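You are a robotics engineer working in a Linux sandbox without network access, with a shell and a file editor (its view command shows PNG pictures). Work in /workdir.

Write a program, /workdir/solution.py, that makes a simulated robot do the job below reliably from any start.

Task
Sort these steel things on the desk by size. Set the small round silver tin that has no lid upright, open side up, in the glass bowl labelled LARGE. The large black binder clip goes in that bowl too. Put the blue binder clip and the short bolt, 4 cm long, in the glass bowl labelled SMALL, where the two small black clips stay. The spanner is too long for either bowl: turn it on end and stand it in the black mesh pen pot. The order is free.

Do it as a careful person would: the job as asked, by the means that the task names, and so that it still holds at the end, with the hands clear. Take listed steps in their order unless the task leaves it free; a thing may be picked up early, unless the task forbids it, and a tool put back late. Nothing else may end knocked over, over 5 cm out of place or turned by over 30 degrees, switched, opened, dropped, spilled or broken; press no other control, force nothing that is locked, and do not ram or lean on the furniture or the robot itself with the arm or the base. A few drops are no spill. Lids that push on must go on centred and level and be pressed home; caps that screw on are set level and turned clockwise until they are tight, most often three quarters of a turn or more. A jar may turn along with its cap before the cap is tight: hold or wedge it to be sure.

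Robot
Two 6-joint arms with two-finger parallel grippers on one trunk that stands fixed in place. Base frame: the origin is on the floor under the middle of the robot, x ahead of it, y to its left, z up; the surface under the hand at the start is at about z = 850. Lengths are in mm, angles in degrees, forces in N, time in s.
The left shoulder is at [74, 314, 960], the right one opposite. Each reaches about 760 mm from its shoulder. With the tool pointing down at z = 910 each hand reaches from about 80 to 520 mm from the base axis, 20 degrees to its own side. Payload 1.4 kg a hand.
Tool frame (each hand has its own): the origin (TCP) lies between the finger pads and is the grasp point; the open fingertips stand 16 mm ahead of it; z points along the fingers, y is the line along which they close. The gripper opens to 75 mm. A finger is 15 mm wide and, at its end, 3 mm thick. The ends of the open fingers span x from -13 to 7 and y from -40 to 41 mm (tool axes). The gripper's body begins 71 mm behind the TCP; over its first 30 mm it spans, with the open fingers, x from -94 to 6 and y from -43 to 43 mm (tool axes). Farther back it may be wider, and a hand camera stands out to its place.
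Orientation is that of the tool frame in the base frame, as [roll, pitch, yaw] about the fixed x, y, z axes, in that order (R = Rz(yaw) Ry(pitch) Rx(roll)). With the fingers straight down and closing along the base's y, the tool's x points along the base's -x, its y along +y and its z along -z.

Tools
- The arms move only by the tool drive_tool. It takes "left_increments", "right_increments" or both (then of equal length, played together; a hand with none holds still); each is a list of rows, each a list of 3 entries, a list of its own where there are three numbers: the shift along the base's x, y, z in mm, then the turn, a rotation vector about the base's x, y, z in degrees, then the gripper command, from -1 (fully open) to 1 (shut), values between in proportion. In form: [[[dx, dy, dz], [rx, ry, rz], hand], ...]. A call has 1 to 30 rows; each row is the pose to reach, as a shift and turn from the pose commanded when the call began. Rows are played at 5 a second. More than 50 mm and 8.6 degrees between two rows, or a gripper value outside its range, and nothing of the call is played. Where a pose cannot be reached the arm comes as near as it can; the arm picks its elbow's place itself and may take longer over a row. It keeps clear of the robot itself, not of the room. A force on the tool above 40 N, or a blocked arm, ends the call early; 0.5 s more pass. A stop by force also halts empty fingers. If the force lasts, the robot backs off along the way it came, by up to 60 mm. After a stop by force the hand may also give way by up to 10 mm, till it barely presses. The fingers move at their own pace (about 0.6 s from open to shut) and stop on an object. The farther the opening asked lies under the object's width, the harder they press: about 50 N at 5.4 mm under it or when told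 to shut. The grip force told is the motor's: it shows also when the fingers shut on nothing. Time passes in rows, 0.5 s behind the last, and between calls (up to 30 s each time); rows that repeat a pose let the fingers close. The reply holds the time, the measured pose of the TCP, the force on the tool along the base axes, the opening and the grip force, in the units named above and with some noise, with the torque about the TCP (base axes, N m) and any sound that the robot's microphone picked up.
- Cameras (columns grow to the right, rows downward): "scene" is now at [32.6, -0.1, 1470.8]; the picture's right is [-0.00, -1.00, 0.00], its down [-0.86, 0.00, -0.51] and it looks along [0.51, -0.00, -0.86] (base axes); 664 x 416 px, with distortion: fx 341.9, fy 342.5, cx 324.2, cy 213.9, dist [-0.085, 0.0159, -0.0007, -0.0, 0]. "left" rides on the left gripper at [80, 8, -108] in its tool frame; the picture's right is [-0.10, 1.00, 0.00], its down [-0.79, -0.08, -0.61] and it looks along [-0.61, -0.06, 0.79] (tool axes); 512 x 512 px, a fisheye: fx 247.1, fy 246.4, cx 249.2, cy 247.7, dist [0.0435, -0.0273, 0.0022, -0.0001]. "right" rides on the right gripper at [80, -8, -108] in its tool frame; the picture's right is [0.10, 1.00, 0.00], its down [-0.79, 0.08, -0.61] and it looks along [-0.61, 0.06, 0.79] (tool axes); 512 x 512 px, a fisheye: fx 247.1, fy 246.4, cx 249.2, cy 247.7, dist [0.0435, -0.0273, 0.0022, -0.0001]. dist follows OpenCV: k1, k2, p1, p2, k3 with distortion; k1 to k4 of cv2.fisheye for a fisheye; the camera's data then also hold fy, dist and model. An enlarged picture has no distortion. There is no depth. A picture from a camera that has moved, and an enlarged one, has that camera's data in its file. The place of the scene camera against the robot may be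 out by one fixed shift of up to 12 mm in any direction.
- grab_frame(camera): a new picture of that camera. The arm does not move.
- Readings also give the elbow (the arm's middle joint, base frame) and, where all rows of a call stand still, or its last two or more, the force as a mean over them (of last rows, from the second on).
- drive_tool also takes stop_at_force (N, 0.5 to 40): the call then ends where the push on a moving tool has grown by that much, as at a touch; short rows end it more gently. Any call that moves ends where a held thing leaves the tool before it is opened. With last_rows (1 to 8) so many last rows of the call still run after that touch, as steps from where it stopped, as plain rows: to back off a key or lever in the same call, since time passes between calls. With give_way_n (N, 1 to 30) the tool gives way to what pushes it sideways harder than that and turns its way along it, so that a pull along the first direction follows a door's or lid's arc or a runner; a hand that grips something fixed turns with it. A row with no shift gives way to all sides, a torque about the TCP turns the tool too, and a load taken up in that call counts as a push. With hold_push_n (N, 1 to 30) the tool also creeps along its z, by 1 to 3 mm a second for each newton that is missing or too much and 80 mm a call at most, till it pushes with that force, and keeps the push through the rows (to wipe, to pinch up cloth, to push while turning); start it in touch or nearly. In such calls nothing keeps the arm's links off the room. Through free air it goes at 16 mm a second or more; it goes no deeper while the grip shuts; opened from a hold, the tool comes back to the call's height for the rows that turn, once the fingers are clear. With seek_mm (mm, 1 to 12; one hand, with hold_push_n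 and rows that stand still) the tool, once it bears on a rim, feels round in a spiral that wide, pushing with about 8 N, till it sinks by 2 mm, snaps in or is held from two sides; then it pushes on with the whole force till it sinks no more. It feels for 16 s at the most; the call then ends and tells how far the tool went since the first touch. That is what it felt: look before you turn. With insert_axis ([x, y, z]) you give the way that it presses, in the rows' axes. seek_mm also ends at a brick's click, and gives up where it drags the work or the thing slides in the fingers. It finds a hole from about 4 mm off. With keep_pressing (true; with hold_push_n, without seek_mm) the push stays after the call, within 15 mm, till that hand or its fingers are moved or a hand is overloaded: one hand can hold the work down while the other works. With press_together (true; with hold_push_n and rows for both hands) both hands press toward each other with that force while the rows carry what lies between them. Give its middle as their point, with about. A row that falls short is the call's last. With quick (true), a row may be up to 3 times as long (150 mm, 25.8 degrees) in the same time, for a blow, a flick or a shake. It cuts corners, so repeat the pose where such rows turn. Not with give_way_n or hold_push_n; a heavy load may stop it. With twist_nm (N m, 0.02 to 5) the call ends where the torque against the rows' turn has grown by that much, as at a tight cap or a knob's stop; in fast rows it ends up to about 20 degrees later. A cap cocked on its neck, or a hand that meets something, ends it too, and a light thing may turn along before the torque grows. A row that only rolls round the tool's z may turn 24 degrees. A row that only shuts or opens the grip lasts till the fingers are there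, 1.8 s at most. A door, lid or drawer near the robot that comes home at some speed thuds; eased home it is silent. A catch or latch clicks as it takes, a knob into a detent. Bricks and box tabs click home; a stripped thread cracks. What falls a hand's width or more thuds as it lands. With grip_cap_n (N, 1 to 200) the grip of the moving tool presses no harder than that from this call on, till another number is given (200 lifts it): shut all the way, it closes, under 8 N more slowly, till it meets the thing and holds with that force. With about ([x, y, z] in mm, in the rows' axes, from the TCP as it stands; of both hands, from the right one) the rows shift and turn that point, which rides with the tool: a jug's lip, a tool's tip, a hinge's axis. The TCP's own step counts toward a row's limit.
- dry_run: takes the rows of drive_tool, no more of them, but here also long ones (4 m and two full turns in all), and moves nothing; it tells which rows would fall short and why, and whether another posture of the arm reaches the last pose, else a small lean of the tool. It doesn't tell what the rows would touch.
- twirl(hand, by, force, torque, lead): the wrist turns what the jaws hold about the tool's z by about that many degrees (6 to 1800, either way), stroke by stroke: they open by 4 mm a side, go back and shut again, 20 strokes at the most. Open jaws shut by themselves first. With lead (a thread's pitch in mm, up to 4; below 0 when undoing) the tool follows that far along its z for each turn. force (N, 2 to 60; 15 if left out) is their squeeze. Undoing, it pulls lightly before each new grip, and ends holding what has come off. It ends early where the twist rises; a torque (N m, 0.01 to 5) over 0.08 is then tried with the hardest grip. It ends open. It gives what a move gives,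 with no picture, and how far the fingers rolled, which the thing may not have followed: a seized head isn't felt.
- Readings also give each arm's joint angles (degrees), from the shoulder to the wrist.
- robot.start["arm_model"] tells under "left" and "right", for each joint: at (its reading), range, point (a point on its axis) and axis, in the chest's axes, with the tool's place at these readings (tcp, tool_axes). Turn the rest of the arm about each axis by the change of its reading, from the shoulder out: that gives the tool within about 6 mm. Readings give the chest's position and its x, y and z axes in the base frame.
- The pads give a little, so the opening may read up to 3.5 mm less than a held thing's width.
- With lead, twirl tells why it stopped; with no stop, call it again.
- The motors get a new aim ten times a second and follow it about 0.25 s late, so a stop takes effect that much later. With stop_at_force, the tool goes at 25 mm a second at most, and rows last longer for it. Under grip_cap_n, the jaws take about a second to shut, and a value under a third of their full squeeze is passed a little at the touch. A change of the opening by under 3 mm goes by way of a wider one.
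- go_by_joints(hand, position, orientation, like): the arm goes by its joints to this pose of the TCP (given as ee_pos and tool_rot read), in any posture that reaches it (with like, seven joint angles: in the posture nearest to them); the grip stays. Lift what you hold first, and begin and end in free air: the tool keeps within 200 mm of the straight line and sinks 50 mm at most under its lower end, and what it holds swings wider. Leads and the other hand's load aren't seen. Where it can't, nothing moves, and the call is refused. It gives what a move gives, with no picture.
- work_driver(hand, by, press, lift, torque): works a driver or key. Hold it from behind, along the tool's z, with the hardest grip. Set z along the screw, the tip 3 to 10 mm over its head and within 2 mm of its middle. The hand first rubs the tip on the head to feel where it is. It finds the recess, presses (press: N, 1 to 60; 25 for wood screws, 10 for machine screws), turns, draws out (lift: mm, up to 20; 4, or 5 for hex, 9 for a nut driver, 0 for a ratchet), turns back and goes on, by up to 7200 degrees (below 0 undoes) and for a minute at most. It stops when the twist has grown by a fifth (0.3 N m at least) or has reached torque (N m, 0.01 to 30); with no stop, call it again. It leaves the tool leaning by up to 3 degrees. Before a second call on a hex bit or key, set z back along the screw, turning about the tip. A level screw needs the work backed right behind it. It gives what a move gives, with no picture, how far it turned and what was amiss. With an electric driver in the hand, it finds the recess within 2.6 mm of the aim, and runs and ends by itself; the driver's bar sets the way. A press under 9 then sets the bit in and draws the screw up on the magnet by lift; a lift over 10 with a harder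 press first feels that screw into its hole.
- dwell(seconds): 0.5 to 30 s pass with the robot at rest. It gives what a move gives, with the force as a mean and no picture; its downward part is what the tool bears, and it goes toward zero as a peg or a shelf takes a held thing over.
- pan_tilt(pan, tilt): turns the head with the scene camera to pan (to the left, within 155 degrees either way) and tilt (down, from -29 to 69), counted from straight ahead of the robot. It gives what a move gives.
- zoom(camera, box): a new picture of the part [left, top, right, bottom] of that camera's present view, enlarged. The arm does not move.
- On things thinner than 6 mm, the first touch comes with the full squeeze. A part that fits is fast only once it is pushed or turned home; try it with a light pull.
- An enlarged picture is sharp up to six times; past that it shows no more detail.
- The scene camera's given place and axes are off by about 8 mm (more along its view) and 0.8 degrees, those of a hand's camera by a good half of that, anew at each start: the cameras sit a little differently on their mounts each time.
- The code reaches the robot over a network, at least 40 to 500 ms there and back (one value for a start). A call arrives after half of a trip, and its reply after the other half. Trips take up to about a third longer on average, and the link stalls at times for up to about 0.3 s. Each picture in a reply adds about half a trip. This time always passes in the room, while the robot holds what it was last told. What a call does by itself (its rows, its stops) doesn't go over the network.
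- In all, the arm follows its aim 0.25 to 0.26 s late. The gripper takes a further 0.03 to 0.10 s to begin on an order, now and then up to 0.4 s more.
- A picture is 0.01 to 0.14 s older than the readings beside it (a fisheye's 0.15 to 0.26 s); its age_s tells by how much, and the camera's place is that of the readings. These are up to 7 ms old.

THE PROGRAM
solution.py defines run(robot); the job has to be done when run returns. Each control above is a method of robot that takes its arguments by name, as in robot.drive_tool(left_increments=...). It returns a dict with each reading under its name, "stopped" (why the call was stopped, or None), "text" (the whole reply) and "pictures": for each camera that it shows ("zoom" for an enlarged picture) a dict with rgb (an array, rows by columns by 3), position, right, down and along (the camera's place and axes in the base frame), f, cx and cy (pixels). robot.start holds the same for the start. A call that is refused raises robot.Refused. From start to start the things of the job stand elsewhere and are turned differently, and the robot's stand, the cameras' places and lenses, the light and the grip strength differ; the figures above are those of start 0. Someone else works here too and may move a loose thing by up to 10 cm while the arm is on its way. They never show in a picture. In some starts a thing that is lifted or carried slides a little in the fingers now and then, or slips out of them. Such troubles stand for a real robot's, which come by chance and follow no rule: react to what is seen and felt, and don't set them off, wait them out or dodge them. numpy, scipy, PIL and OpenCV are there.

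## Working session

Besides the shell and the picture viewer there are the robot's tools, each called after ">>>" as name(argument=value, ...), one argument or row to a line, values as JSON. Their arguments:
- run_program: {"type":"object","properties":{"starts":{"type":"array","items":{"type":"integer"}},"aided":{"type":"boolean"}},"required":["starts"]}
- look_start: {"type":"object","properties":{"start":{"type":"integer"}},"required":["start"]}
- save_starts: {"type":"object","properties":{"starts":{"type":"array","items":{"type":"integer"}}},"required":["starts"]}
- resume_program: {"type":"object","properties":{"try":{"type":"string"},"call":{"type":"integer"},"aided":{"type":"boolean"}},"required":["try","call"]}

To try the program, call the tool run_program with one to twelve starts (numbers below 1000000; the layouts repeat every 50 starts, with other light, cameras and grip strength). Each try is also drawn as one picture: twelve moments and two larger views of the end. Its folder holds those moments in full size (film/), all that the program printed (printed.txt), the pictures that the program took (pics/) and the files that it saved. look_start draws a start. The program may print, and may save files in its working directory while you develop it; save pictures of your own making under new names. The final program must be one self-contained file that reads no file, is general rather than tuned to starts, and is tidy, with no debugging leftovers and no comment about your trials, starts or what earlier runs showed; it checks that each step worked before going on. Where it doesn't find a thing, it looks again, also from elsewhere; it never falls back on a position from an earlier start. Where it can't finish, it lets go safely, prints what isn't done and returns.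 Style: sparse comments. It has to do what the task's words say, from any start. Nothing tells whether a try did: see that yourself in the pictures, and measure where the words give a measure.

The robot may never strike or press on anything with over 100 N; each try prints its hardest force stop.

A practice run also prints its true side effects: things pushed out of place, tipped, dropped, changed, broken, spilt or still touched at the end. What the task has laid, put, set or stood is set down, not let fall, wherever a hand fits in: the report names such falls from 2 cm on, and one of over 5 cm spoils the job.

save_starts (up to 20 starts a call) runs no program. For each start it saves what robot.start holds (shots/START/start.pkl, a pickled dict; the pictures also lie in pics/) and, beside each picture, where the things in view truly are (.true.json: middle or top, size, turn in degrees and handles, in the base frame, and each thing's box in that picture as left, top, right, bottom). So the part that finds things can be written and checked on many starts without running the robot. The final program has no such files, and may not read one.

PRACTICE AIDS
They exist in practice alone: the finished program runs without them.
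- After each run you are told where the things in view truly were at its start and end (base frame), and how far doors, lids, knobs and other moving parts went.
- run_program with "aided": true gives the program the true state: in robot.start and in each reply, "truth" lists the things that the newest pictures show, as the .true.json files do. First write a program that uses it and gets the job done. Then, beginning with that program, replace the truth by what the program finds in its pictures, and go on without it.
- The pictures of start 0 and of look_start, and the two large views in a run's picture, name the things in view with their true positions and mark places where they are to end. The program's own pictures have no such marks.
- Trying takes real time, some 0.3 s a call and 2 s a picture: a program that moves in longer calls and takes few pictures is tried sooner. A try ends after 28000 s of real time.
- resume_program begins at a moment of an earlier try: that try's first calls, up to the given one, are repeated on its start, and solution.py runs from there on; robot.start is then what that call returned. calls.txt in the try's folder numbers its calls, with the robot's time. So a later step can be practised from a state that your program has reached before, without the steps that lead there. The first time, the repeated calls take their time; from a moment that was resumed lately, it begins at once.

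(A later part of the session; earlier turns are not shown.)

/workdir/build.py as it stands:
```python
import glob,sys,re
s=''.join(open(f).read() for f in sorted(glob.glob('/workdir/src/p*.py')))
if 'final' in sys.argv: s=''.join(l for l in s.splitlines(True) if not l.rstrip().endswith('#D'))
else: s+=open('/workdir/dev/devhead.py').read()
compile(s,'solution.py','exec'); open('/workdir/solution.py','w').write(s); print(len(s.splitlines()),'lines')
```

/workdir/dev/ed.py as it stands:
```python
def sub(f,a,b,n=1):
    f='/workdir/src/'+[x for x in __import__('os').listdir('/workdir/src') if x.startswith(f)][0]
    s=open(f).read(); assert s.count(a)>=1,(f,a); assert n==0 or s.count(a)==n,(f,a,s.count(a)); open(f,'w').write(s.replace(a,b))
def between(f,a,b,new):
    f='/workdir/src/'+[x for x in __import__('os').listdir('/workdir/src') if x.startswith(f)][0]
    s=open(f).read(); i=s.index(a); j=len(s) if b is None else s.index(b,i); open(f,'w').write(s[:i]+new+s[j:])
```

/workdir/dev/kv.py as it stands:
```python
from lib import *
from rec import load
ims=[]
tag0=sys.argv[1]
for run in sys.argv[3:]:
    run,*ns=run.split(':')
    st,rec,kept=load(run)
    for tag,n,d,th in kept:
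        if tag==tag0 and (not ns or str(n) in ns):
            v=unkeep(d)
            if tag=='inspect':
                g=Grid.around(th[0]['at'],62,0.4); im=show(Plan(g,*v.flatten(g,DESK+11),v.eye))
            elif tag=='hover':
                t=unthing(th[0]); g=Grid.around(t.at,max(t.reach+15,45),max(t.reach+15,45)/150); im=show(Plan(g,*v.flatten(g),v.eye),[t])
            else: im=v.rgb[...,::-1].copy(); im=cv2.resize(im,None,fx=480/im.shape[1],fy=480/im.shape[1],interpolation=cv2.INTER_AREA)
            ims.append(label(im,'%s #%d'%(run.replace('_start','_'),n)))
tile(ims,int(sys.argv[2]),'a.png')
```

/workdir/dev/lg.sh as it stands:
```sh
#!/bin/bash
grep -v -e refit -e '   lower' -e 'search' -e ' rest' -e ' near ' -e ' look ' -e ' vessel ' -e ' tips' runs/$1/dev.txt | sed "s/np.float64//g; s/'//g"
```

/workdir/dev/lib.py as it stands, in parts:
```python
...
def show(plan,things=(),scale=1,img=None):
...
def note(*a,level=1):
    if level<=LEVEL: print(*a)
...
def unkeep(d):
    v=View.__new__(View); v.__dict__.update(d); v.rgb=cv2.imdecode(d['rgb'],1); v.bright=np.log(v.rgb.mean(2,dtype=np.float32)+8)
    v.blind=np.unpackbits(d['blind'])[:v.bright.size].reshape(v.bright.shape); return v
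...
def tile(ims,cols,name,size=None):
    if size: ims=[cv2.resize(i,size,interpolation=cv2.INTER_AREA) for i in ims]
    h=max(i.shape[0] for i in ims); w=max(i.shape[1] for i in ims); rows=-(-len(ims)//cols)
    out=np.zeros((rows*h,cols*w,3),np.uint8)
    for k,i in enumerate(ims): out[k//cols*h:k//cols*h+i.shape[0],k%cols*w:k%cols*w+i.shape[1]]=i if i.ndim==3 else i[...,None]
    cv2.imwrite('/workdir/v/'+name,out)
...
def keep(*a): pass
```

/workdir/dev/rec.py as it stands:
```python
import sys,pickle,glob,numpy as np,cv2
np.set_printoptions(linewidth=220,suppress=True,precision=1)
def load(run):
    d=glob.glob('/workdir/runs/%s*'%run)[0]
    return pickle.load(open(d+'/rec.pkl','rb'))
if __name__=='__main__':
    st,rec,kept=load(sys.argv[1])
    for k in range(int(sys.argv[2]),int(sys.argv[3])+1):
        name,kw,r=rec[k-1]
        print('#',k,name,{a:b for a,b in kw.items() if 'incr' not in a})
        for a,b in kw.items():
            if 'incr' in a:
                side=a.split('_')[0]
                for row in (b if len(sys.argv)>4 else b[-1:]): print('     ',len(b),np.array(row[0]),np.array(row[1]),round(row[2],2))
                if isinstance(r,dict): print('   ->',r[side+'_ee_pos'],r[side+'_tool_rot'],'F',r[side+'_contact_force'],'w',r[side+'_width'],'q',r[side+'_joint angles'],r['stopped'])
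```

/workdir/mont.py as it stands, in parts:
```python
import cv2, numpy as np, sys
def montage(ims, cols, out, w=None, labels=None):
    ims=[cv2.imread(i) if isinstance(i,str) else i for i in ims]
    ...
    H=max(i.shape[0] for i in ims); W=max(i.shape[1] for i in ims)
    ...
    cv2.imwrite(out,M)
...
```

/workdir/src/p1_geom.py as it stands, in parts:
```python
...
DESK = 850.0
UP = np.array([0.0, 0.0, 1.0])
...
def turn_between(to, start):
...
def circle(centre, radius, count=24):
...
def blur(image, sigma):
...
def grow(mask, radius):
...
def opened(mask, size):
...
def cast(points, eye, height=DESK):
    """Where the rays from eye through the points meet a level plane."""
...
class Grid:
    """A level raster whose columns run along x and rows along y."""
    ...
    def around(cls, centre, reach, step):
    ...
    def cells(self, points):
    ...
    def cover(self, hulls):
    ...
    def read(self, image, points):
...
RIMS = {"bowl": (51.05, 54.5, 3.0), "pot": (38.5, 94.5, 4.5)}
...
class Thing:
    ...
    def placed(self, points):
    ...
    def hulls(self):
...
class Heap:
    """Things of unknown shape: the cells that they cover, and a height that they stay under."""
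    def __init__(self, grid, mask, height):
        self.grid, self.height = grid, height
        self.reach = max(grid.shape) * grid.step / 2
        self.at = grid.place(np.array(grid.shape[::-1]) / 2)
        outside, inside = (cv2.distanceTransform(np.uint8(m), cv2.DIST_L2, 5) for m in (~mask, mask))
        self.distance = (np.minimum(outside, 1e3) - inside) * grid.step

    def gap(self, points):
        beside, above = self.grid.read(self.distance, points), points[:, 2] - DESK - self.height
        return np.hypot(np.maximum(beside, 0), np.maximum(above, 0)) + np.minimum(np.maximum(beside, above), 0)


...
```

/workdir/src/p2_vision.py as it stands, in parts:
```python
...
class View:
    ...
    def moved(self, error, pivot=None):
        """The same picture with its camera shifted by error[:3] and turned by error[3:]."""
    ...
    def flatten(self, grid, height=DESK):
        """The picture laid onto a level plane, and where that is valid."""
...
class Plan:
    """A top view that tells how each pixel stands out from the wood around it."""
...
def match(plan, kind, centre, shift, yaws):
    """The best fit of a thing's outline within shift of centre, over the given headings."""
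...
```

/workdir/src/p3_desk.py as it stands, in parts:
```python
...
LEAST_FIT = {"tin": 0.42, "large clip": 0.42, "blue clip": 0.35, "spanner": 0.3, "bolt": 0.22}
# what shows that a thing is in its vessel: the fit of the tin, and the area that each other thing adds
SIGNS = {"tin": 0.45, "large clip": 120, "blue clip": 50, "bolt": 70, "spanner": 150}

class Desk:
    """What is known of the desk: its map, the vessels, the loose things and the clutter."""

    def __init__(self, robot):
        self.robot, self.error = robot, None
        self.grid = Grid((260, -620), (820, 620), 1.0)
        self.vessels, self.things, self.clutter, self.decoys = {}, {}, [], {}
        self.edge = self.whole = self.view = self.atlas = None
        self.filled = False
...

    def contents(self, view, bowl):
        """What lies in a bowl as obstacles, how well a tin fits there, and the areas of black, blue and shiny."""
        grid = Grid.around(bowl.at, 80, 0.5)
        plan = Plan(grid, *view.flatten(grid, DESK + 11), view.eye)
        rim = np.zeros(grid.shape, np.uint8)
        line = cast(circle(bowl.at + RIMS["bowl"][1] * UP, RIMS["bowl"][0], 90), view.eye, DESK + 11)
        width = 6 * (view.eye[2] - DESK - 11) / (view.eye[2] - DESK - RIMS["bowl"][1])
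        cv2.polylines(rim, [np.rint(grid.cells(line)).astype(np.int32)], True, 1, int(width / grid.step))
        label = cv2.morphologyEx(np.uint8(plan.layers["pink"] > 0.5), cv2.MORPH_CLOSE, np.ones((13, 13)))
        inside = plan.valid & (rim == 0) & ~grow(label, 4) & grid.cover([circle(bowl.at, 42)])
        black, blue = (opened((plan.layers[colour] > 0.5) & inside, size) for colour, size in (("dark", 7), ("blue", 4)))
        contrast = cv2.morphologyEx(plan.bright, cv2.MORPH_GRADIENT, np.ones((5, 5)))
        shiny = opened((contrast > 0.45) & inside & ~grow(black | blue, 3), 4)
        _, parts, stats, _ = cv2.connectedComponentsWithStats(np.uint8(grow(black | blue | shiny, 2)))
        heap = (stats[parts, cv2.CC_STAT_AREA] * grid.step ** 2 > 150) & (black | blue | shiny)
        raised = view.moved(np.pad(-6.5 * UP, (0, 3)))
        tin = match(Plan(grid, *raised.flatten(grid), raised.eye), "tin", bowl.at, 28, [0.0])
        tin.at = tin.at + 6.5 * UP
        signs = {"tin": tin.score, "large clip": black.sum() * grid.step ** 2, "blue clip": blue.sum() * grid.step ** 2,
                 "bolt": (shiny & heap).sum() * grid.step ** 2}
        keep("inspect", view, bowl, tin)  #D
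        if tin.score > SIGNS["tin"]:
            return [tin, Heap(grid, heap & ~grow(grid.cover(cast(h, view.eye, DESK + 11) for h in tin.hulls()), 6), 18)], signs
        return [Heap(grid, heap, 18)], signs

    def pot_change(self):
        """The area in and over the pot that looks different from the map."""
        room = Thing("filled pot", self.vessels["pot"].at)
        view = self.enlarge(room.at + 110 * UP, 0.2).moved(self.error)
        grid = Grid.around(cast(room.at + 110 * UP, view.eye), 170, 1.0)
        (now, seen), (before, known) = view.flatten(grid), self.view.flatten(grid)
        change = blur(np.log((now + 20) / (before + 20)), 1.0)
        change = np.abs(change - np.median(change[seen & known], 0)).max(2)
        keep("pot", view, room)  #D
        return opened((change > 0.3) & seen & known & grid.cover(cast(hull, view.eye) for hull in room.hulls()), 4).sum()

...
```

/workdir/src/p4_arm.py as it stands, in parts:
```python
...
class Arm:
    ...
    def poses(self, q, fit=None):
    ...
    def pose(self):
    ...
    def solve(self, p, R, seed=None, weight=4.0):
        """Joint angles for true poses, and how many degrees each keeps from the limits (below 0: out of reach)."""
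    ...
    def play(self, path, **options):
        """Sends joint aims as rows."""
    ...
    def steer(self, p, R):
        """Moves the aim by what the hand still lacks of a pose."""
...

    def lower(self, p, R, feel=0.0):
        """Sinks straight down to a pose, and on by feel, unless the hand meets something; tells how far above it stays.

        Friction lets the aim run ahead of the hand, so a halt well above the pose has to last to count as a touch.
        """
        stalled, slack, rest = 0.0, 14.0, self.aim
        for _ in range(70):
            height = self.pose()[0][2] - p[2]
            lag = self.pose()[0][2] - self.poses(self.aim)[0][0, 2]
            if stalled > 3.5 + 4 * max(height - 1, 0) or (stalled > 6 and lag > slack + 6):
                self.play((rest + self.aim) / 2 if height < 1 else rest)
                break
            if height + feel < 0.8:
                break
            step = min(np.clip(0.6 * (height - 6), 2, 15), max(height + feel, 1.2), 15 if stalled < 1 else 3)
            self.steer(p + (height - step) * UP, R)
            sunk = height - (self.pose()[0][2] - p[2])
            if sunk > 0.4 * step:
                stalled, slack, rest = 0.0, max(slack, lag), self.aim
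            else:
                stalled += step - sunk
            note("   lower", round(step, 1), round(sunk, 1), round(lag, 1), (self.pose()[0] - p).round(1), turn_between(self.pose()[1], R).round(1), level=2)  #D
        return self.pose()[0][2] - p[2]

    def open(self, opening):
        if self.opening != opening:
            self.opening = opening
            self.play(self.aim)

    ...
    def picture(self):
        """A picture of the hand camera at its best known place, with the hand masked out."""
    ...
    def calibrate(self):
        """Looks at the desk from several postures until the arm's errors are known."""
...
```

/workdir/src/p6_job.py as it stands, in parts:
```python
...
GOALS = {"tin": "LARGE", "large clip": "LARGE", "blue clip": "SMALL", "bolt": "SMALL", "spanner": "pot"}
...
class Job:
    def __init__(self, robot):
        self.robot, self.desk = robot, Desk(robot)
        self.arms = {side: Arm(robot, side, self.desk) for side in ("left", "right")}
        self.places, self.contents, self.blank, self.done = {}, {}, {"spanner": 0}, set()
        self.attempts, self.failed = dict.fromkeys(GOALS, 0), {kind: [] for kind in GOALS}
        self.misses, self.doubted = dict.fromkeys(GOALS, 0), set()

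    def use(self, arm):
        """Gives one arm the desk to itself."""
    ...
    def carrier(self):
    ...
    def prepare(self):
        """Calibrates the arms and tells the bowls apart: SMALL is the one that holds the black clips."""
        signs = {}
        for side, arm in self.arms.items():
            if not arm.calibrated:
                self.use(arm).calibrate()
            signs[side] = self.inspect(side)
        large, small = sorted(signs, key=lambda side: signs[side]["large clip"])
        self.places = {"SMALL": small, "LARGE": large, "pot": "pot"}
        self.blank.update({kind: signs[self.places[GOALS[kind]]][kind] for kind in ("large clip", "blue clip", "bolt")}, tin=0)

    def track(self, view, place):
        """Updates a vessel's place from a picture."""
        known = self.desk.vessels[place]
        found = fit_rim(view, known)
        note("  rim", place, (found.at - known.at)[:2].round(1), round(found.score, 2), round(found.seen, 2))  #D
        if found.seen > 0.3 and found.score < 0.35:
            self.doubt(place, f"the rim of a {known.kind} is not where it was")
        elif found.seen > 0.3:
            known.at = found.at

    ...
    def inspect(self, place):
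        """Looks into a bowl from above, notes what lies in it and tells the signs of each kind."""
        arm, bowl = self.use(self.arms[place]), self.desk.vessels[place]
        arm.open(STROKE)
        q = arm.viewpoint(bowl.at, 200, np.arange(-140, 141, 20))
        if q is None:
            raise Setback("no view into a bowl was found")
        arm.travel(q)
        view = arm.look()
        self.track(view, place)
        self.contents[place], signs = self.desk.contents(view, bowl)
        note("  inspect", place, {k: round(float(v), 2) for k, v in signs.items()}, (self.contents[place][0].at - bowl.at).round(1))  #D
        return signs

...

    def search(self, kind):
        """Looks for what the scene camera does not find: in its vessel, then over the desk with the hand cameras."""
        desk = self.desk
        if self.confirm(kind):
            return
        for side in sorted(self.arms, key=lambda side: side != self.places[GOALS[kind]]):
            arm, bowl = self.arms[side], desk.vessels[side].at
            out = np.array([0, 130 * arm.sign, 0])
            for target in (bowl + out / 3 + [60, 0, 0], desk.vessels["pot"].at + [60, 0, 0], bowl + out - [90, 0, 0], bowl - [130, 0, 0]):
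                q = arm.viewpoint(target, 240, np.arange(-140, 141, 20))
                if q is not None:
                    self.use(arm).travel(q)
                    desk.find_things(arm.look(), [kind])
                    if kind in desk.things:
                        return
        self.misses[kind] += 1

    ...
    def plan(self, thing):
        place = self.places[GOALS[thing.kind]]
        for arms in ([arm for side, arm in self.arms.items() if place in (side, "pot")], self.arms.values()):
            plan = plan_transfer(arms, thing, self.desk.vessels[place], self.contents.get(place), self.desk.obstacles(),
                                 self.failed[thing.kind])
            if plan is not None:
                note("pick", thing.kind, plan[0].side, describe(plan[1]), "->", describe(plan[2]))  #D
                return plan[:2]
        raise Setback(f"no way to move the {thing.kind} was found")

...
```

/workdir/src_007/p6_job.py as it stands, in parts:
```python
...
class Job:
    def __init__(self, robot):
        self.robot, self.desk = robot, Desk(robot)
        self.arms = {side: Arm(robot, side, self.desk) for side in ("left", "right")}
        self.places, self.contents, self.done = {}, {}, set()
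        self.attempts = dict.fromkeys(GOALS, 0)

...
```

View /workdir/runs/009_start9/film.png

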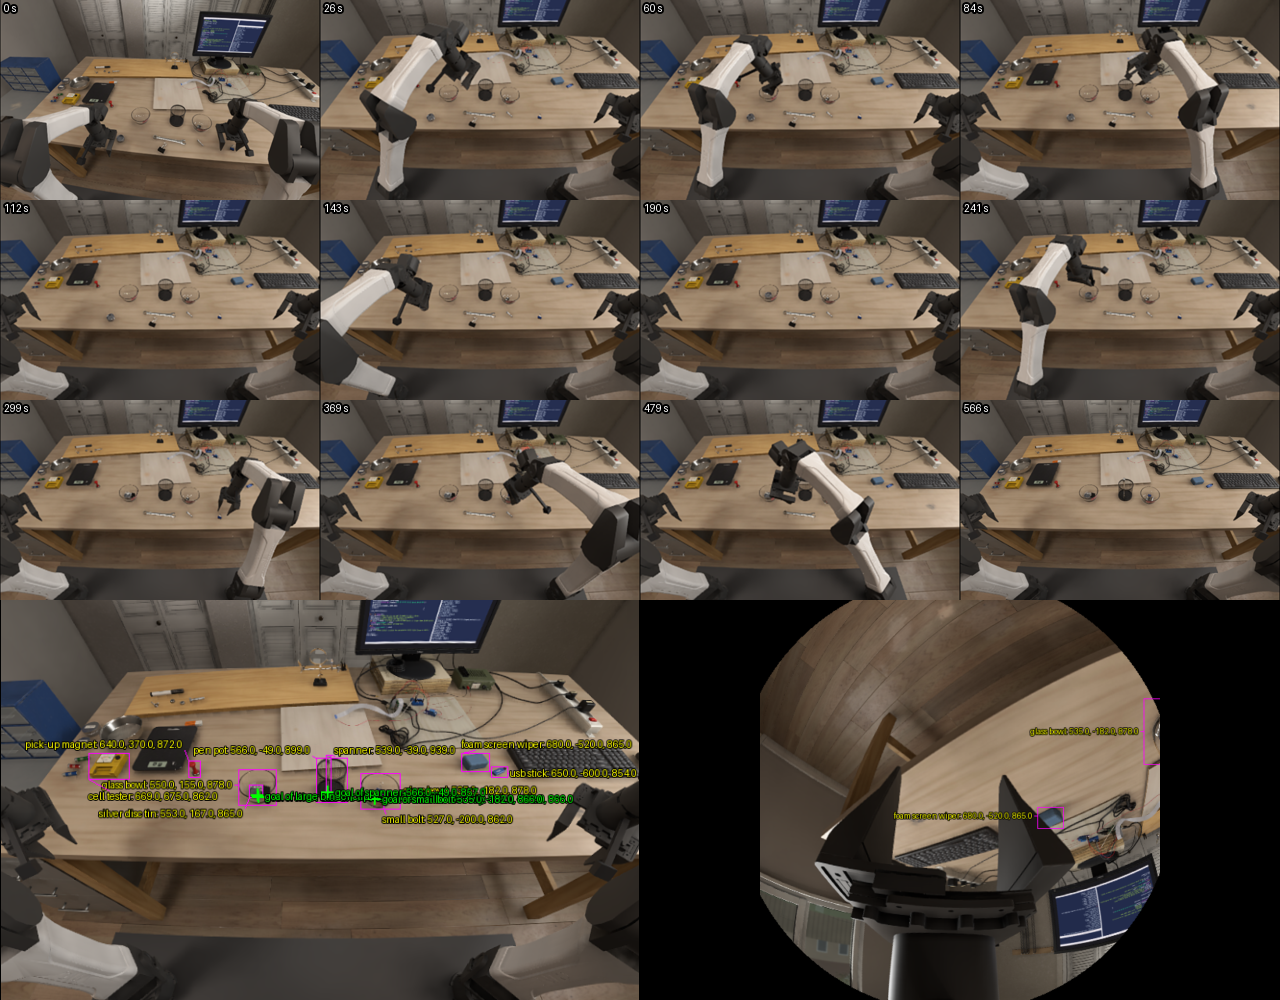

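```bash
cd /workdir; grep -e '^#31[0-9]' -e '^#32[0-7]' runs/009_start9/dev.txt | grep -v refit | sed "s/np.float64//g"; grep -e '^#29[0-9]' -e '^#30[0-5]' runs/009_start11/dev.txt | grep -v refit| sed "s/np.float64//g"; python3 dev/t5.py 009_start11 left 295 305; cat dev/t5.py; grep -h '  down' runs/00[89]*/dev.txt | awk '{print $3}' | tr '\n' ' '
```

```text
#310    look right 0.87 [ 2.1 -1.1 -0.9] [-0.2  0.1  0.2]
#310          rest [ 0.2 -0.1 -1. ]
#311    vessel left False [((1.0), (0.53), (0.6))]
#311    vessel right True []
#311    vessel pot True [((0.84), (0.7), (0.4))]
#314    look right 0.85 [-0.3 -0.7 -0. ] [-0.  -0.1  0. ]
#314          rest [ 0.  -0.5 -0.6]
#314    seen [1.  0.5] -0.4 0.64 0.99
#317           lower 15.0 10.0 0.9 [-0.2  0.1 30.7] [ 0.7 -0.5 -0.2]
#318           lower 14.8 19.7 5.9 [-2.3 -0.5 11. ] [-0.5  0.6 -0.1]
#319           lower 3.0 5.5 1.0 [-0.3 -0.2  5.5] [-0.3  0.4 -0.1]
#320           lower 2.0 3.6 -1.5 [ 0.2 -0.7  1.9] [-0.1  0.2  0.1]
#321           lower 2.0 0.2 -3.1 [-0.1 -0.5  1.7] [-0.   0.1  0.1]
#322           lower 2.0 -0.2 -1.4 [-0.5 -0.4  1.9] [ 0.1 -0.3  0.1]
#323           lower 2.0 0.3 0.8 [-0.6 -0.5  1.6] [ 0.1 -0.2  0.1]
#324           lower 2.0 -0.1 2.4 [0.2 0.1 1.6] [ 0.2 -0.3  0. ]
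#325    down 3.9 [-0.6 -1.3  3.9] [ 0.1 -0.1 -0. ]
#326    width 0.0
#327 !! Looking again: the grip on the spanner failed.
#291    look left 0.85 [ 0.4 -2.1  1. ] [ 0.7 -0.1  0.2]
#291          rest [ 0.2 -1.7 -0.3]
#292    vessel left True [((0.93), (0.51), (0.8))]
#292    vessel right False [((0.99), (1.0), (0.2))]
#292    vessel pot True [((1.0), (1.0), (1.4))]
#295    look left 0.78 [-1.9  0.3  0.9] [ 0.5 -0.7 -0.2]
#295          rest [-0.6 -0.1 -0.4]
#295    seen [0.  1.5] 0.0 0.67 1.0
#296           lower 15.0 15.0 3.1 [-0.8 -0.3 27.7] [-0.1 -0.2 -0.1]
#297           lower 13.0 19.7 3.0 [-1.7  0.7  8.1] [ 0.6  0.7 -0. ]
#298           lower 2.0 2.3 -3.6 [ 0.8 -1.1  5.7] [-0. -0.  0.]
#299           lower 2.0 4.0 -3.9 [-0.6  0.3  1.7] [ 0.3  0.3 -0. ]
#300           lower 2.0 0.1 -5.9 [-0.4  0.4  1.6] [ 0.3  0.3 -0. ]
#301           lower 2.0 -0.1 -4.0 [-0.5  0.4  1.7] [-0.1 -0.1  0. ]
#302           lower 2.0 0.3 -1.9 [-0.6  0.4  1.4] [-0.1 -0.1  0. ]
#303    down 2.2 [-0.6  0.7  2.2] [-0.1 -0.1  0. ]
#304    width 0.0
#305 !! Looking again: the grip on the spanner failed.
296 drive 2 dt 1.9 cmd [454.2  -2.1 893.1] d [ 0.1 -0.2  3.1] aim [ 38.9  60.5  32.4  80.3  83.3 -46.9] q-aim [ 0.  -0.4  0.   0.1  0.  -0.1] fk-meas [ 0.   0.2 -0.1]
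297 drive 2 dt 1.0 cmd [455.1  -1.9 880.1] d [-1.5  0.4 -3.6] aim [ 38.8  60.2  35.9  77.4  83.2 -46.9] q-aim [ 0.1  0.3  0.2  0.   0.1 -0.1] fk-meas [ 0.  -0.   0.2]
298 drive 2 dt 1.2 cmd [456.9  -2.6 878.2] d [-0.7 -0.7 -3.9] aim [ 38.7  58.9  38.7  74.8  83.2 -47. ] q-aim [ 0.1  0.9 -0.7  0.5  0.  -0. ] fk-meas [-0.   0.4 -0.1]
299 drive 2 dt 1.0 cmd [456.   -1.5 876.2] d [-1.2 -0.5 -6. ] aim [ 38.7  58.3  40.5  73.8  83.2 -47. ] q-aim [ 0.1  1.3 -1.1  0.7  0.   0. ] fk-meas [ 0.1  0.2 -0.4]
300 drive 2 dt 1.0 cmd [456.7  -1.8 874.2] d [-1.7 -0.1 -4.1] aim [ 38.7  57.8  41.9  72.5  83.2 -47. ] q-aim [ 0.1  1.8 -2.5  2.   0.   0. ] fk-meas [-0.1  0.1 -0.3]
301 drive 2 dt 0.9 cmd [457.   -2.1 872.2] d [-2.   0.2 -2. ] aim [ 38.7  57.2  43.4  71.2  83.2 -47. ] q-aim [ 0.1  1.3 -2.1  1.8  0.  -0. ] fk-meas [ 0.4 -0.3  0.4]
302 drive 1 dt 0.8 cmd [457.5  -2.5 870.2] d [-2.6  0.6 -0.3] aim [ 38.7  57.7  43.   71.3  83.2 -47. ] q-aim [ 0.1  0.8 -1.6  1.7 -0.  -0. ] fk-meas [ 0.2 -0.1  0.2]
303 drive 1 dt 0.8 cmd [456.   -1.5 876.2] d [-1.1 -0.1 -5.5] aim [ 38.7  58.3  40.5  73.8  83.2 -47. ] q-aim [ 0.1  0.2  0.9 -0.7  0.  -0.1] fk-meas [-0.1 -0.1 -0.6]
304 drive 4 dt 1.6 cmd [456.   -1.5 876.2] d [-0.5 -0.7  0.7] aim [ 38.7  58.3  40.5  73.8  83.2 -47. ] q-aim [ 0.1  0.1 -0.5  0.4  0.2  0. ] fk-meas [0.3 0.4 0.3]
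305 drive 1 dt 1.1 cmd [456.   -1.5 876.2] d [-0.4 -0.5  0.7] aim [ 38.7  58.3  40.5  73.8  83.2 -47. ] q-aim [ 0.1  0.1 -0.5  0.4  0.1  0. ] fk-meas [ 0.1 -0.1  0.2]
import sys; sys.path.insert(0,'dev')
from lib import *
from rec import load
Rt=Rotation
st,rec,kept=load(sys.argv[1])
side=sys.argv[2]; a,b=int(sys.argv[3]),int(sys.argv[4])
ch=Chain(st['arm_model'][side],np.array(st['chest position']))
p=np.array(st[side+'_ee_pos']); R=Rt.from_euler('xyz',st[side+'_tool_rot'],degrees=True)
q=np.array(st[side+'_joint angles'])[JOINTS]; t=0
for k,(name,kw,r) in enumerate(rec,1):
    if not isinstance(r,dict) or side+'_ee_pos' not in r: continue
    rows=kw.get(side+'_increments')
    mp=np.array(r[side+'_ee_pos']); mR=Rt.from_euler('xyz',r[side+'_tool_rot'],degrees=True)
    mq=np.array(r[side+'_joint angles'])[JOINTS]
    if rows:
        for row in rows:
            pp=p+row[0]; RR=Rt.from_rotvec(row[1],degrees=True)*R
            q,sh=ch.inverse(pp,RR.as_matrix(),q); q=q[0]
            if a<=k<=b and len(sys.argv)>5: print('      ',q,sh)
        p,R=pp,RR
    if a<=k<=b and (rows or name=='dwell'): print(k,name[:5],len(rows or []),'dt %.1f'%(r['clock']-t),'cmd',p,'d',mp-p,'aim',q,'q-aim',mq-q,'fk-meas',ch.forward(mq)[0][0]-mp)
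    t=r['clock']
    if rows and r['stopped']: p,R=mp,mR; q=mq
-2.2 0.2 0.4 2.2 1.0 -1.7 -1.3 3.2 0.5 2.4 0.6 -0.0 -0.8 -1.1 -0.3 0.3 0.7 1.4 0.4 0.9 -0.0 1.1 0.5 0.1 0.1 0.8 -0.1 1.8 3.3 0.4 -0.1 -4.9 1.8 0.5 0.0 -2.1 0.2 0.3 0.8 2.2 2.0 -1.6 0.9 1.2 0.6 0.4 -1.4 0.7 1.9 1.5 1.6 -0.0 1.8 0.4 0.9 0.3 -0.5 -0.1 -0.6 -0.3 1.3 -0.3 1.6 2.3 1.5 3.9 1.6 
```

```bash
cd /workdir; cat > dev/t9.py <<'EOF'
import sys; sys.path.insert(0,'dev')
from lib import *
from rec import load
import re
for run in sys.argv[1:]:
  st,rec,kept=load(run); txt=open(f'runs/{run}/dev.txt').read()
  P={s:np.array(st[s+'_ee_pos']) for s in('left','right')}; last={}; out=[]
  for k,(name,kw,r) in enumerate(rec,1):
    if not isinstance(r,dict): continue
    for side in P:
        rows=kw.get(side+'_increments')
        if not rows: continue
        mp=np.array(r[side+'_ee_pos']); P[side]=P[side]+rows[-1][0]
        if 'grip_cap_n' in kw:
            m=re.search(r'#%d +down (\S+)'%(k-1),txt)
            out.append('%s lag%+.0f d(%.0f %.0f %+.1f) w%.0f'%(m and m.group(1),last[side][2]-P[side][2],*(mp-last[side]),r[side+'_width']))
        last[side]=mp
  print(run,' | '.join(out))
EOF
python3 dev/t9.py 008_start{1..6} 009_start{5,7,8,9,10,11,12}
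```

```text
008_start1 -2.2 lag+1 d(1 -0 -1.2) w39 | 0.2 lag+7 d(1 0 +0.2) w31 | 0.4 lag+8 d(2 1 -0.2) w19 | 2.2 lag-5 d(-1 -1 -0.2) w6 | 1.0 lag+4 d(-1 -0 +0.2) w14
008_start2 -1.7 lag+3 d(0 -0 -0.1) w40 | -1.3 lag+9 d(0 -0 -0.1) w32 | 3.2 lag+2 d(-1 -0 -0.4) w18 | 0.5 lag+5 d(0 0 -0.2) w6 | 2.4 lag-3 d(-3 -1 +0.7) w12
008_start3 0.6 lag+4 d(-1 -1 -1.5) w39 | -0.0 lag+8 d(0 -0 -0.1) w31 | -0.8 lag+9 d(-2 0 -0.2) w18 | -1.1 lag+8 d(1 1 -0.1) w6 | -0.3 lag+8 d(-0 0 -0.2) w12
008_start4 0.3 lag+5 d(-1 -0 -1.7) w39 | 0.7 lag+7 d(0 -0 +0.0) w32 | 1.4 lag+6 d(-1 0 -0.2) w19 | 0.4 lag+7 d(-2 1 +0.4) w6 | 0.9 lag+8 d(-0 -0 -0.1) w12
008_start5 -0.0 lag+4 d(-0 -0 -0.2) w39 | 1.1 lag+8 d(-0 -1 +0.0) w31 | 0.5 lag+5 d(-1 -0 -0.2) w18 | 0.1 lag+5 d(-2 -0 -0.3) w6 | 0.1 lag+6 d(0 -1 -0.1) w14
008_start6 0.8 lag+4 d(-1 1 -1.9) w39 | -0.1 lag+7 d(-1 -1 -0.1) w32 | 1.8 lag+5 d(-1 -1 -0.1) w19 | 3.3 lag+5 d(-0 1 -0.3) w6 | 0.4 lag+9 d(-2 -1 +0.1) w12
009_start5 -1.4 lag+3 d(0 1 -0.4) w39 | 0.7 lag+8 d(-1 -1 -0.2) w32 | 1.9 lag+6 d(-1 0 -0.2) w19 | 1.5 lag+5 d(-1 0 -0.1) w6 | 1.6 lag+0 d(-0 0 -0.2) w12
009_start7 -0.0 lag+2 d(0 0 -0.5) w40 | 1.8 lag+4 d(-0 0 +0.0) w32 | 0.4 lag+8 d(-2 -0 -0.2) w19 | 0.9 lag+7 d(0 -1 -0.1) w6 | 0.3 lag+6 d(-2 1 -0.3) w14
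009_start8 -0.5 lag+7 d(-0 0 -1.5) w39 | -0.1 lag+8 d(-0 -1 -0.1) w32 | -0.6 lag+9 d(-0 0 -0.1) w19 | -0.3 lag+4 d(-1 -0 +0.1) w6 | 1.3 lag+7 d(-1 -0 -0.2) w14
009_start9 -0.3 lag+1 d(-0 0 -0.3) w40 | 1.6 lag+6 d(-1 -2 -0.2) w32 | 2.3 lag+5 d(-1 0 -0.1) w18 | 1.5 lag+5 d(-0 0 +0.0) w6 | 3.9 lag-1 d(1 1 +7.7) w0 | 1.6 lag+6 d(-1 1 -0.3) w12
009_start10 -0.1 lag+3 d(0 0 -1.2) w40 | -4.9 lag+2 d(-3 -1 +0.9) w32 | 1.8 lag+4 d(0 1 -0.6) w18 | 0.5 lag+5 d(-0 0 -0.3) w6 | 0.0 lag+8 d(-1 0 -0.5) w12
009_start11 -2.1 lag+2 d(-1 0 -1.4) w39 | 0.2 lag+9 d(-0 1 -0.4) w32 | 0.3 lag+4 d(0 0 -1.3) w18 | 0.8 lag+8 d(2 -0 -0.2) w6 | 2.2 lag-5 d(1 -1 +6.2) w0 | 2.0 lag+5 d(-2 -0 -0.7) w12
009_start12 -1.6 lag+3 d(-2 0 -2.3) w39 | 0.9 lag+6 d(-2 -1 -0.3) w31 | 1.2 lag-4 d(-1 0 -0.4) w18 | 0.6 lag+3 d(0 -0 -0.3) w6 | 0.4 lag+4 d(-0 0 +0.1) w12
```

```bash
cd /workdir; python3 - <<'EOF'
import re,glob
n=0;none=0
for f in sorted(glob.glob('runs/009*/dev.txt')):
    for l in open(f):
        if ' vessel ' in l:
            l=l.replace('np.float64','').replace('(','').replace(')',''); v=[float(x) for x in re.findall(r'[\d.]+',l[l.index('['):])]; n+=1
            if not v: none+=1
            elif max(v[::3])<0.6 or min(v[2::3])>3: print(f[5:17],l.strip())
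print(n,none)
EOF
python3 dev/kv.py check 4 009_start7:290,82,137,385,403 009_start9:311,368 009_start11:350
```

```text
009_start7/d #290    vessel right True [0.28, 0.6, 9.0]
009_start7/d #308    vessel right True [0.23, 0.62, 12.6]
221 17
```

```bash
cd /workdir; cat > dev/t10.py <<'EOF'
from lib import *
from rec import load
import os
def flat(v,at):
    g=Grid.around(at,80,0.5); p=Plan(g,*v.flatten(g,DESK+11),v.eye)
    rim=np.zeros(g.shape,np.uint8)
    line = cast(circle(at + RIMS["bowl"][1] * UP, RIMS["bowl"][0], 90), v.eye, DESK + 11)
    width = 6 * (v.eye[2] - DESK - 11) / (v.eye[2] - DESK - RIMS["bowl"][1])
    cv2.polylines(rim, [np.rint(g.cells(line)).astype(np.int32)], True, 1, int(width / g.step))
    label = cv2.morphologyEx(np.uint8(p.layers["pink"] > 0.5), cv2.MORPH_CLOSE, np.ones((13, 13)))
    return p, p.valid & (rim == 0) & ~grow(label, 4) & g.cover([circle(at, 42)])
ims=[]
for run in sys.argv[1:]:
    st,rec,kept=load(run); last={}; out=[]
    for tag,n,d,th in kept:
        if tag!='inspect': continue
        at=th[0]['at']; side=at[1]>0 and 'L' or 'R'; p,ins=flat(unkeep(d),at)
        if side in last:
            q,ins0=last[side]; both=ins&ins0
            a,b=(blur(np.log(x.rgb+20),1.2) for x in(p,q)); a=a-np.median((a-b)[both],0)
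            k=np.ones((5,5)); ch=np.maximum(a-cv2.dilate(b,k),cv2.erode(b,k)-a).max(2)
            m=opened((ch>0.17)&both,4); out.append('%s#%d %d'%(side,n,m.sum()/4))
            im=show(p); mm=np.ascontiguousarray(m.T[::-1,::-1]); im[grow(mm,1)&~mm]=(0,255,0); ims.append(label(im[60:-60,60:-60],run[9:]+out[-1]))
        last[side]=p,ins
    print(run,' | '.join(out))
tile(ims[:40],8,'b.png')
EOF
python3 dev/t10.py 009_start{7,5,8,9,10,11,12} 008_start{1..6}
```

```text
009_start7 L#122 1783 | L#174 1543 | L#189 0 | R#278 450 | R#354 432 | R#369 0 | L#441 0 | L#487 0
009_start5 L#120 1274 | L#180 1090 | R#243 1366 | R#301 708
009_start8 L#110 1432 | L#169 1701 | R#229 588 | R#295 497
009_start9 L#114 1276 | L#177 1184 | R#236 468 | R#297 322
009_start10 L#112 1864 | L#169 849 | R#228 474 | R#287 768
009_start11 L#111 1210 | L#167 1314 | R#221 511 | R#279 511
009_start12 L#137 1800 | L#200 1442 | R#262 961 | R#324 751
008_start1 L#117 1099 | L#169 1020 | R#215 411 | R#261 252
008_start2 L#107 1457 | L#158 1734 | R#205 518 | R#222 87 | R#307 516 | R#368 169
008_start3 L#110 1390 | L#159 1163 | R#208 326 | R#263 301
008_start4 L#116 1503 | L#164 1266 | R#209 559 | R#259 287
008_start5 L#118 1392 | L#166 1296 | R#215 341 | R#265 253
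008_start6 L#131 1378 | L#180 751 | R#232 424 | R#249 0 | R#343 504 | R#408 0
```

View /workdir/v/b.png

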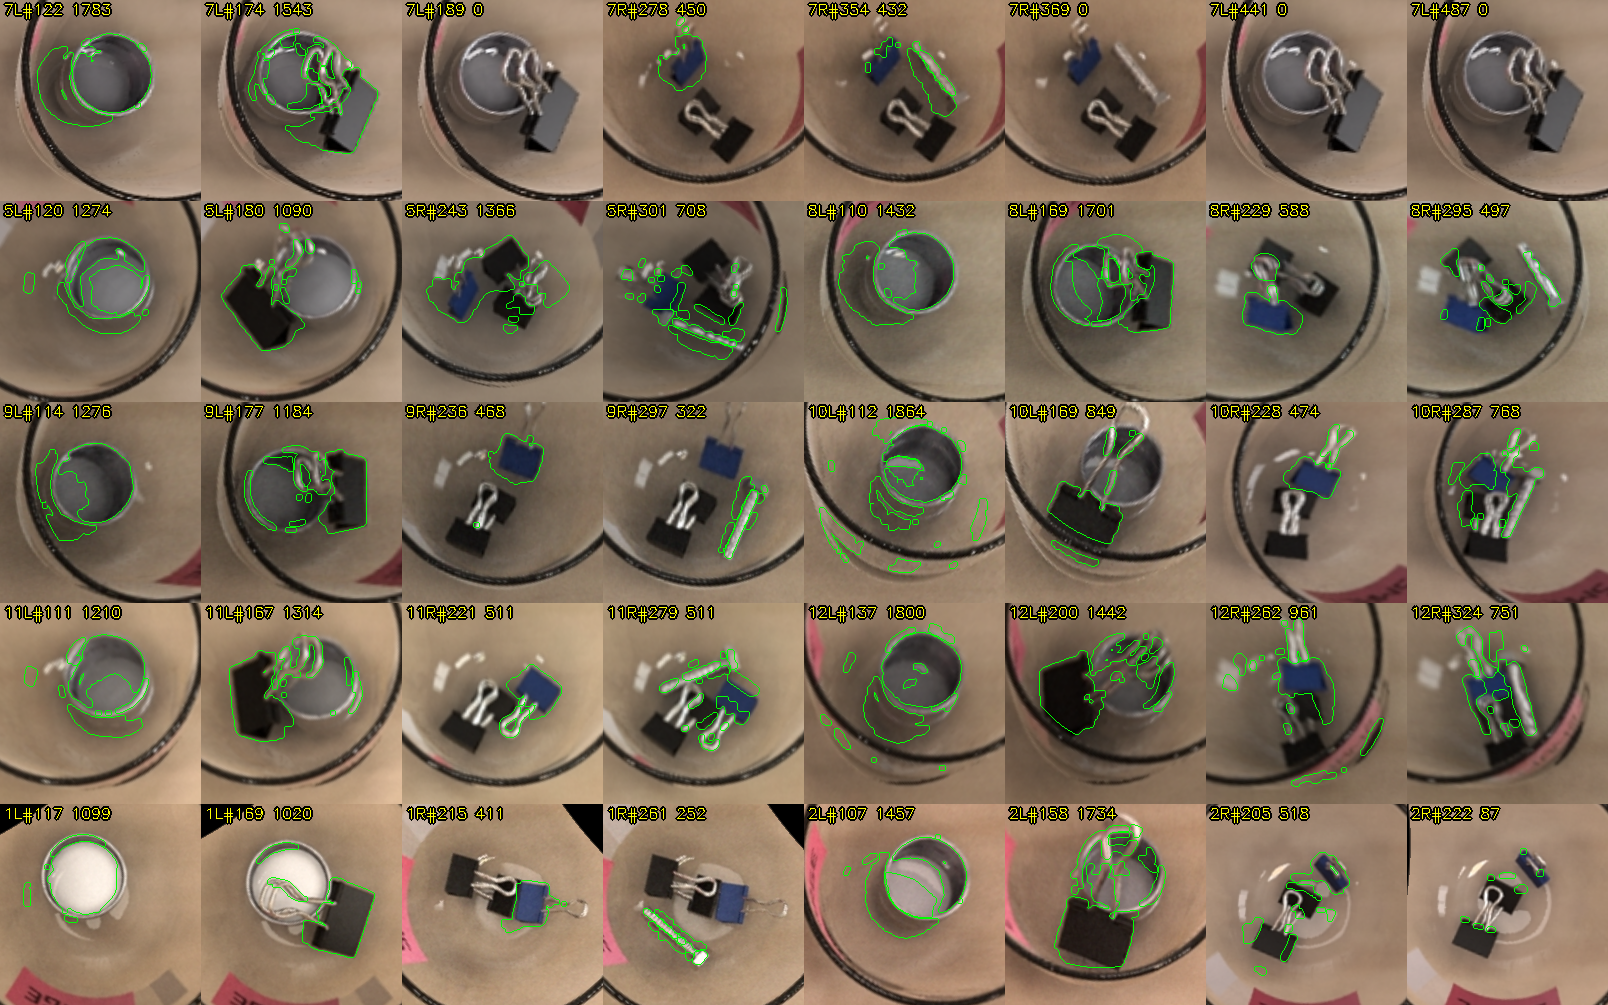

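View /workdir/v/a.png

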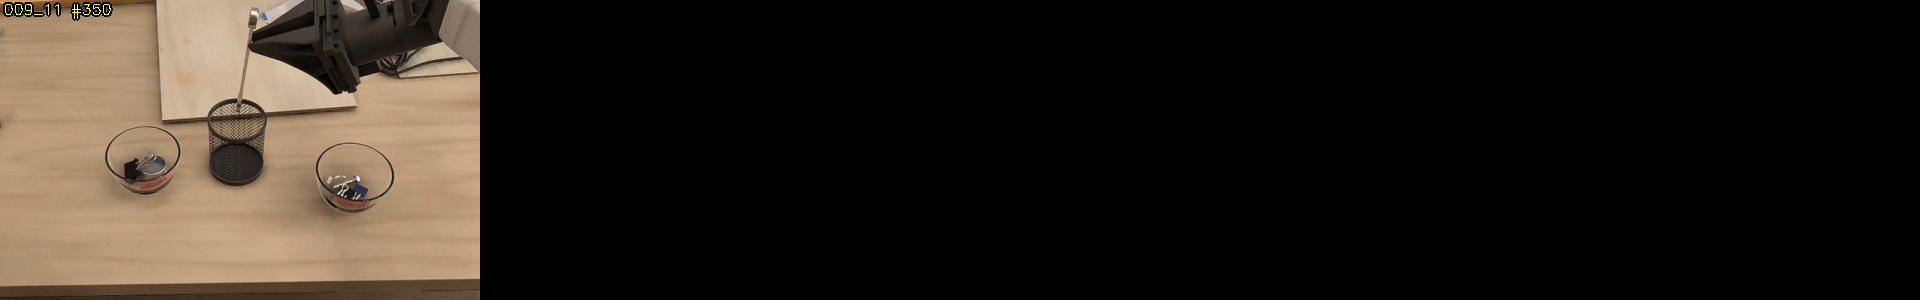

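```bash
cd /workdir; cat > /tmp/e3.py <<'EOF'
import sys; sys.path.insert(0,'dev')
from ed import *
between('p4','    def lower(self','    def open(self','''    def lower(self, p, R, feel=0.0):
        """Sinks straight down to a pose, and on by feel, unless the hand meets something; tells how far above it stays.

        Friction lets the aim run ahead of the hand, so a halt well above the pose has to last to count as a touch.
        """
        stalled, slack = 0.0, 14.0
        for _ in range(70):
            height = self.pose()[0][2] - p[2]
            lag = self.pose()[0][2] - self.poses(self.aim)[0][0, 2]
            if stalled > 3.5 + 4 * max(height - 1, 0) and lag > feel - 1 or stalled > 6 and lag > slack + 6 or height + feel < 0.8:
                break
            step = min(np.clip(0.6 * (height - 6), 2, 15), max(height + feel, 1.2), 15 if stalled < 1 else 3)
            self.steer(p + (height - step) * UP, R)
            sunk = height - (self.pose()[0][2] - p[2])
            if sunk > 0.4 * step:
                stalled, slack = 0.0, max(slack, lag)
            else:
                stalled += step - sunk
            note("   lower", round(step, 1), round(sunk, 1), round(lag, 1), (self.pose()[0] - p).round(1), turn_between(self.pose()[1], R).round(1), level=2)  #D
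        at, axes = self.pose()
        self.play(self.solve(at - (1.5 + 0.7 * feel) * UP, axes, self.q, 0.5)[0])
        return self.pose()[0][2] - p[2]

''')
between('p3','# what shows that','class Desk','''# what shows that a thing is in its vessel: the fit of the tin, and the area that each other thing changes
SIGNS = {"tin": 0.45, "large clip": 400, "blue clip": 180, "bolt": 140, "spanner": 150}


class Contents:
    """What a picture from above shows in a bowl."""

    def __init__(self, view, bowl):
        grid, level = Grid.around(bowl.at, 80, 0.5), DESK + 11
        plan = Plan(grid, *view.flatten(grid, level), view.eye)
        rim = np.zeros(grid.shape, np.uint8)
        line = cast(circle(bowl.at + RIMS["bowl"][1] * UP, RIMS["bowl"][0], 90), view.eye, level)
        width = 6 * (view.eye[2] - level) / (view.eye[2] - DESK - RIMS["bowl"][1])
        cv2.polylines(rim, [np.rint(grid.cells(line)).astype(np.int32)], True, 1, int(width / grid.step))
        label = cv2.morphologyEx(np.uint8(plan.layers["pink"] > 0.5), cv2.MORPH_CLOSE, np.ones((13, 13)))
        self.inside = plan.valid & (rim == 0) & ~grow(label, 4) & grid.cover([circle(bowl.at, 42)])
        self.colours, self.cell = blur(np.log(plan.rgb + 20), 1.2), grid.step ** 2
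        black, blue = (opened((plan.layers[colour] > 0.5) & self.inside, size) for colour, size in (("dark", 7), ("blue", 4)))
        contrast = cv2.morphologyEx(plan.bright, cv2.MORPH_GRADIENT, np.ones((5, 5)))
        covered = black | blue | opened((contrast > 0.45) & self.inside, 4)
        _, parts, stats, _ = cv2.connectedComponentsWithStats(np.uint8(grow(covered, 2)))
        covered &= stats[parts, cv2.CC_STAT_AREA] * self.cell > 150
        raised = view.moved(np.pad(-6.5 * UP, (0, 3)))
        self.tin = match(Plan(grid, *raised.flatten(grid), raised.eye), "tin", bowl.at, 28, [0.0])
        self.tin.at = self.tin.at + 6.5 * UP
        self.black, self.at, self.obstacles = black.sum() * self.cell, bowl.at, []
        if self.tin.score > SIGNS["tin"]:
            self.obstacles.append(self.tin)
            covered &= ~grow(grid.cover(cast(hull, view.eye, level) for hull in self.tin.hulls()), 6)
        self.obstacles.append(Heap(grid, covered, 18))
        keep("inspect", view, bowl, self.tin)  #D

    def change(self, before):
        """The area that looks different from an earlier picture."""
        both, slack = self.inside & before.inside, np.ones((5, 5))
        now = self.colours - np.median((self.colours - before.colours)[both], 0)
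        change = np.maximum(now - cv2.dilate(before.colours, slack), cv2.erode(before.colours, slack) - now).max(2)
        return opened((change > 0.17) & both, 4).sum() * self.cell


''')
between('p3','    def contents(self','    def pot_change','')
sub('p6','self.places, self.contents, self.blank, self.done = {}, {}, {"spanner": 0}, set()','self.places, self.contents, self.done = {}, {}, set()')
between('p6','        signs = {}\n','    def track(','''        for side, arm in self.arms.items():
            if not arm.calibrated:
                self.use(arm).calibrate()
            self.inspect(side)
        large, small = sorted(self.arms, key=lambda side: self.contents[side].black)
        self.places = {"SMALL": small, "LARGE": large, "pot": "pot"}

''')
sub('p6','''"""Looks into a bowl from above, notes what lies in it and tells the signs of each kind."""''','''"""Looks into a bowl from above and notes what lies in it."""''')
between('p6','        self.contents[place], signs =','    def search(','''        self.contents[place] = Contents(view, bowl)
        note("  inspect", place, round(self.contents[place].tin.score, 2), self.contents[place].black)  #D
        return self.contents[place]

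    def heap(self, place):
        """What lies in a vessel, as obstacles; a bowl that has moved is looked into again."""
        if place == "pot":
            return []
        if np.linalg.norm(self.contents[place].at - self.desk.vessels[place].at) > 4 and self.carrier() is None:
            self.inspect(place)
        return self.contents[place].placed(self.desk.vessels[place].at)

    def confirm(self, kind):
        """Looks whether a thing is in its vessel."""
        place = self.places[GOALS[kind]]
        if place == "pot":
            self.use(None)
            sign = self.desk.pot_change() if self.desk.filled else 0
        else:
            before, now = self.contents[place], self.inspect(place)
            sign = now.tin.score if kind == "tin" else now.change(before)
        note("  sign", kind, sign)  #D
        if sign > SIGNS[kind]:
            self.done.add(kind)
        return kind in self.done

''')
sub('p6','self.contents.get(place)','self.heap(place)',2)
sub('p3','''    def change(self, before):''','''    def placed(self, at):
        """The things as obstacles, with the bowl at a new place."""
        obstacles = copy.deepcopy(self.obstacles)
        for obstacle in obstacles:
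            obstacle.at = obstacle.at + at - self.at
        return obstacles

    def change(self, before):''')
sub('p1','''        self.grid, self.height = grid, height
        self.reach = max(grid.shape) * grid.step / 2
        self.at = grid.place(np.array(grid.shape[::-1]) / 2)
''','''        self.grid, self.height = grid, height
        self.reach = max(grid.shape) * grid.step / 2
        self.at = self.middle = grid.place(np.array(grid.shape[::-1]) / 2)
''')
sub('p1','self.grid.read(self.distance, points), points','self.grid.read(self.distance, points + self.middle - self.at), points')
EOF
python3 /tmp/e3.py && python3 build.py;  python3 dev/kv.py check 3 009_start7:290:308:82:403 009_start9:311:368
```

```text
1780 lines
```

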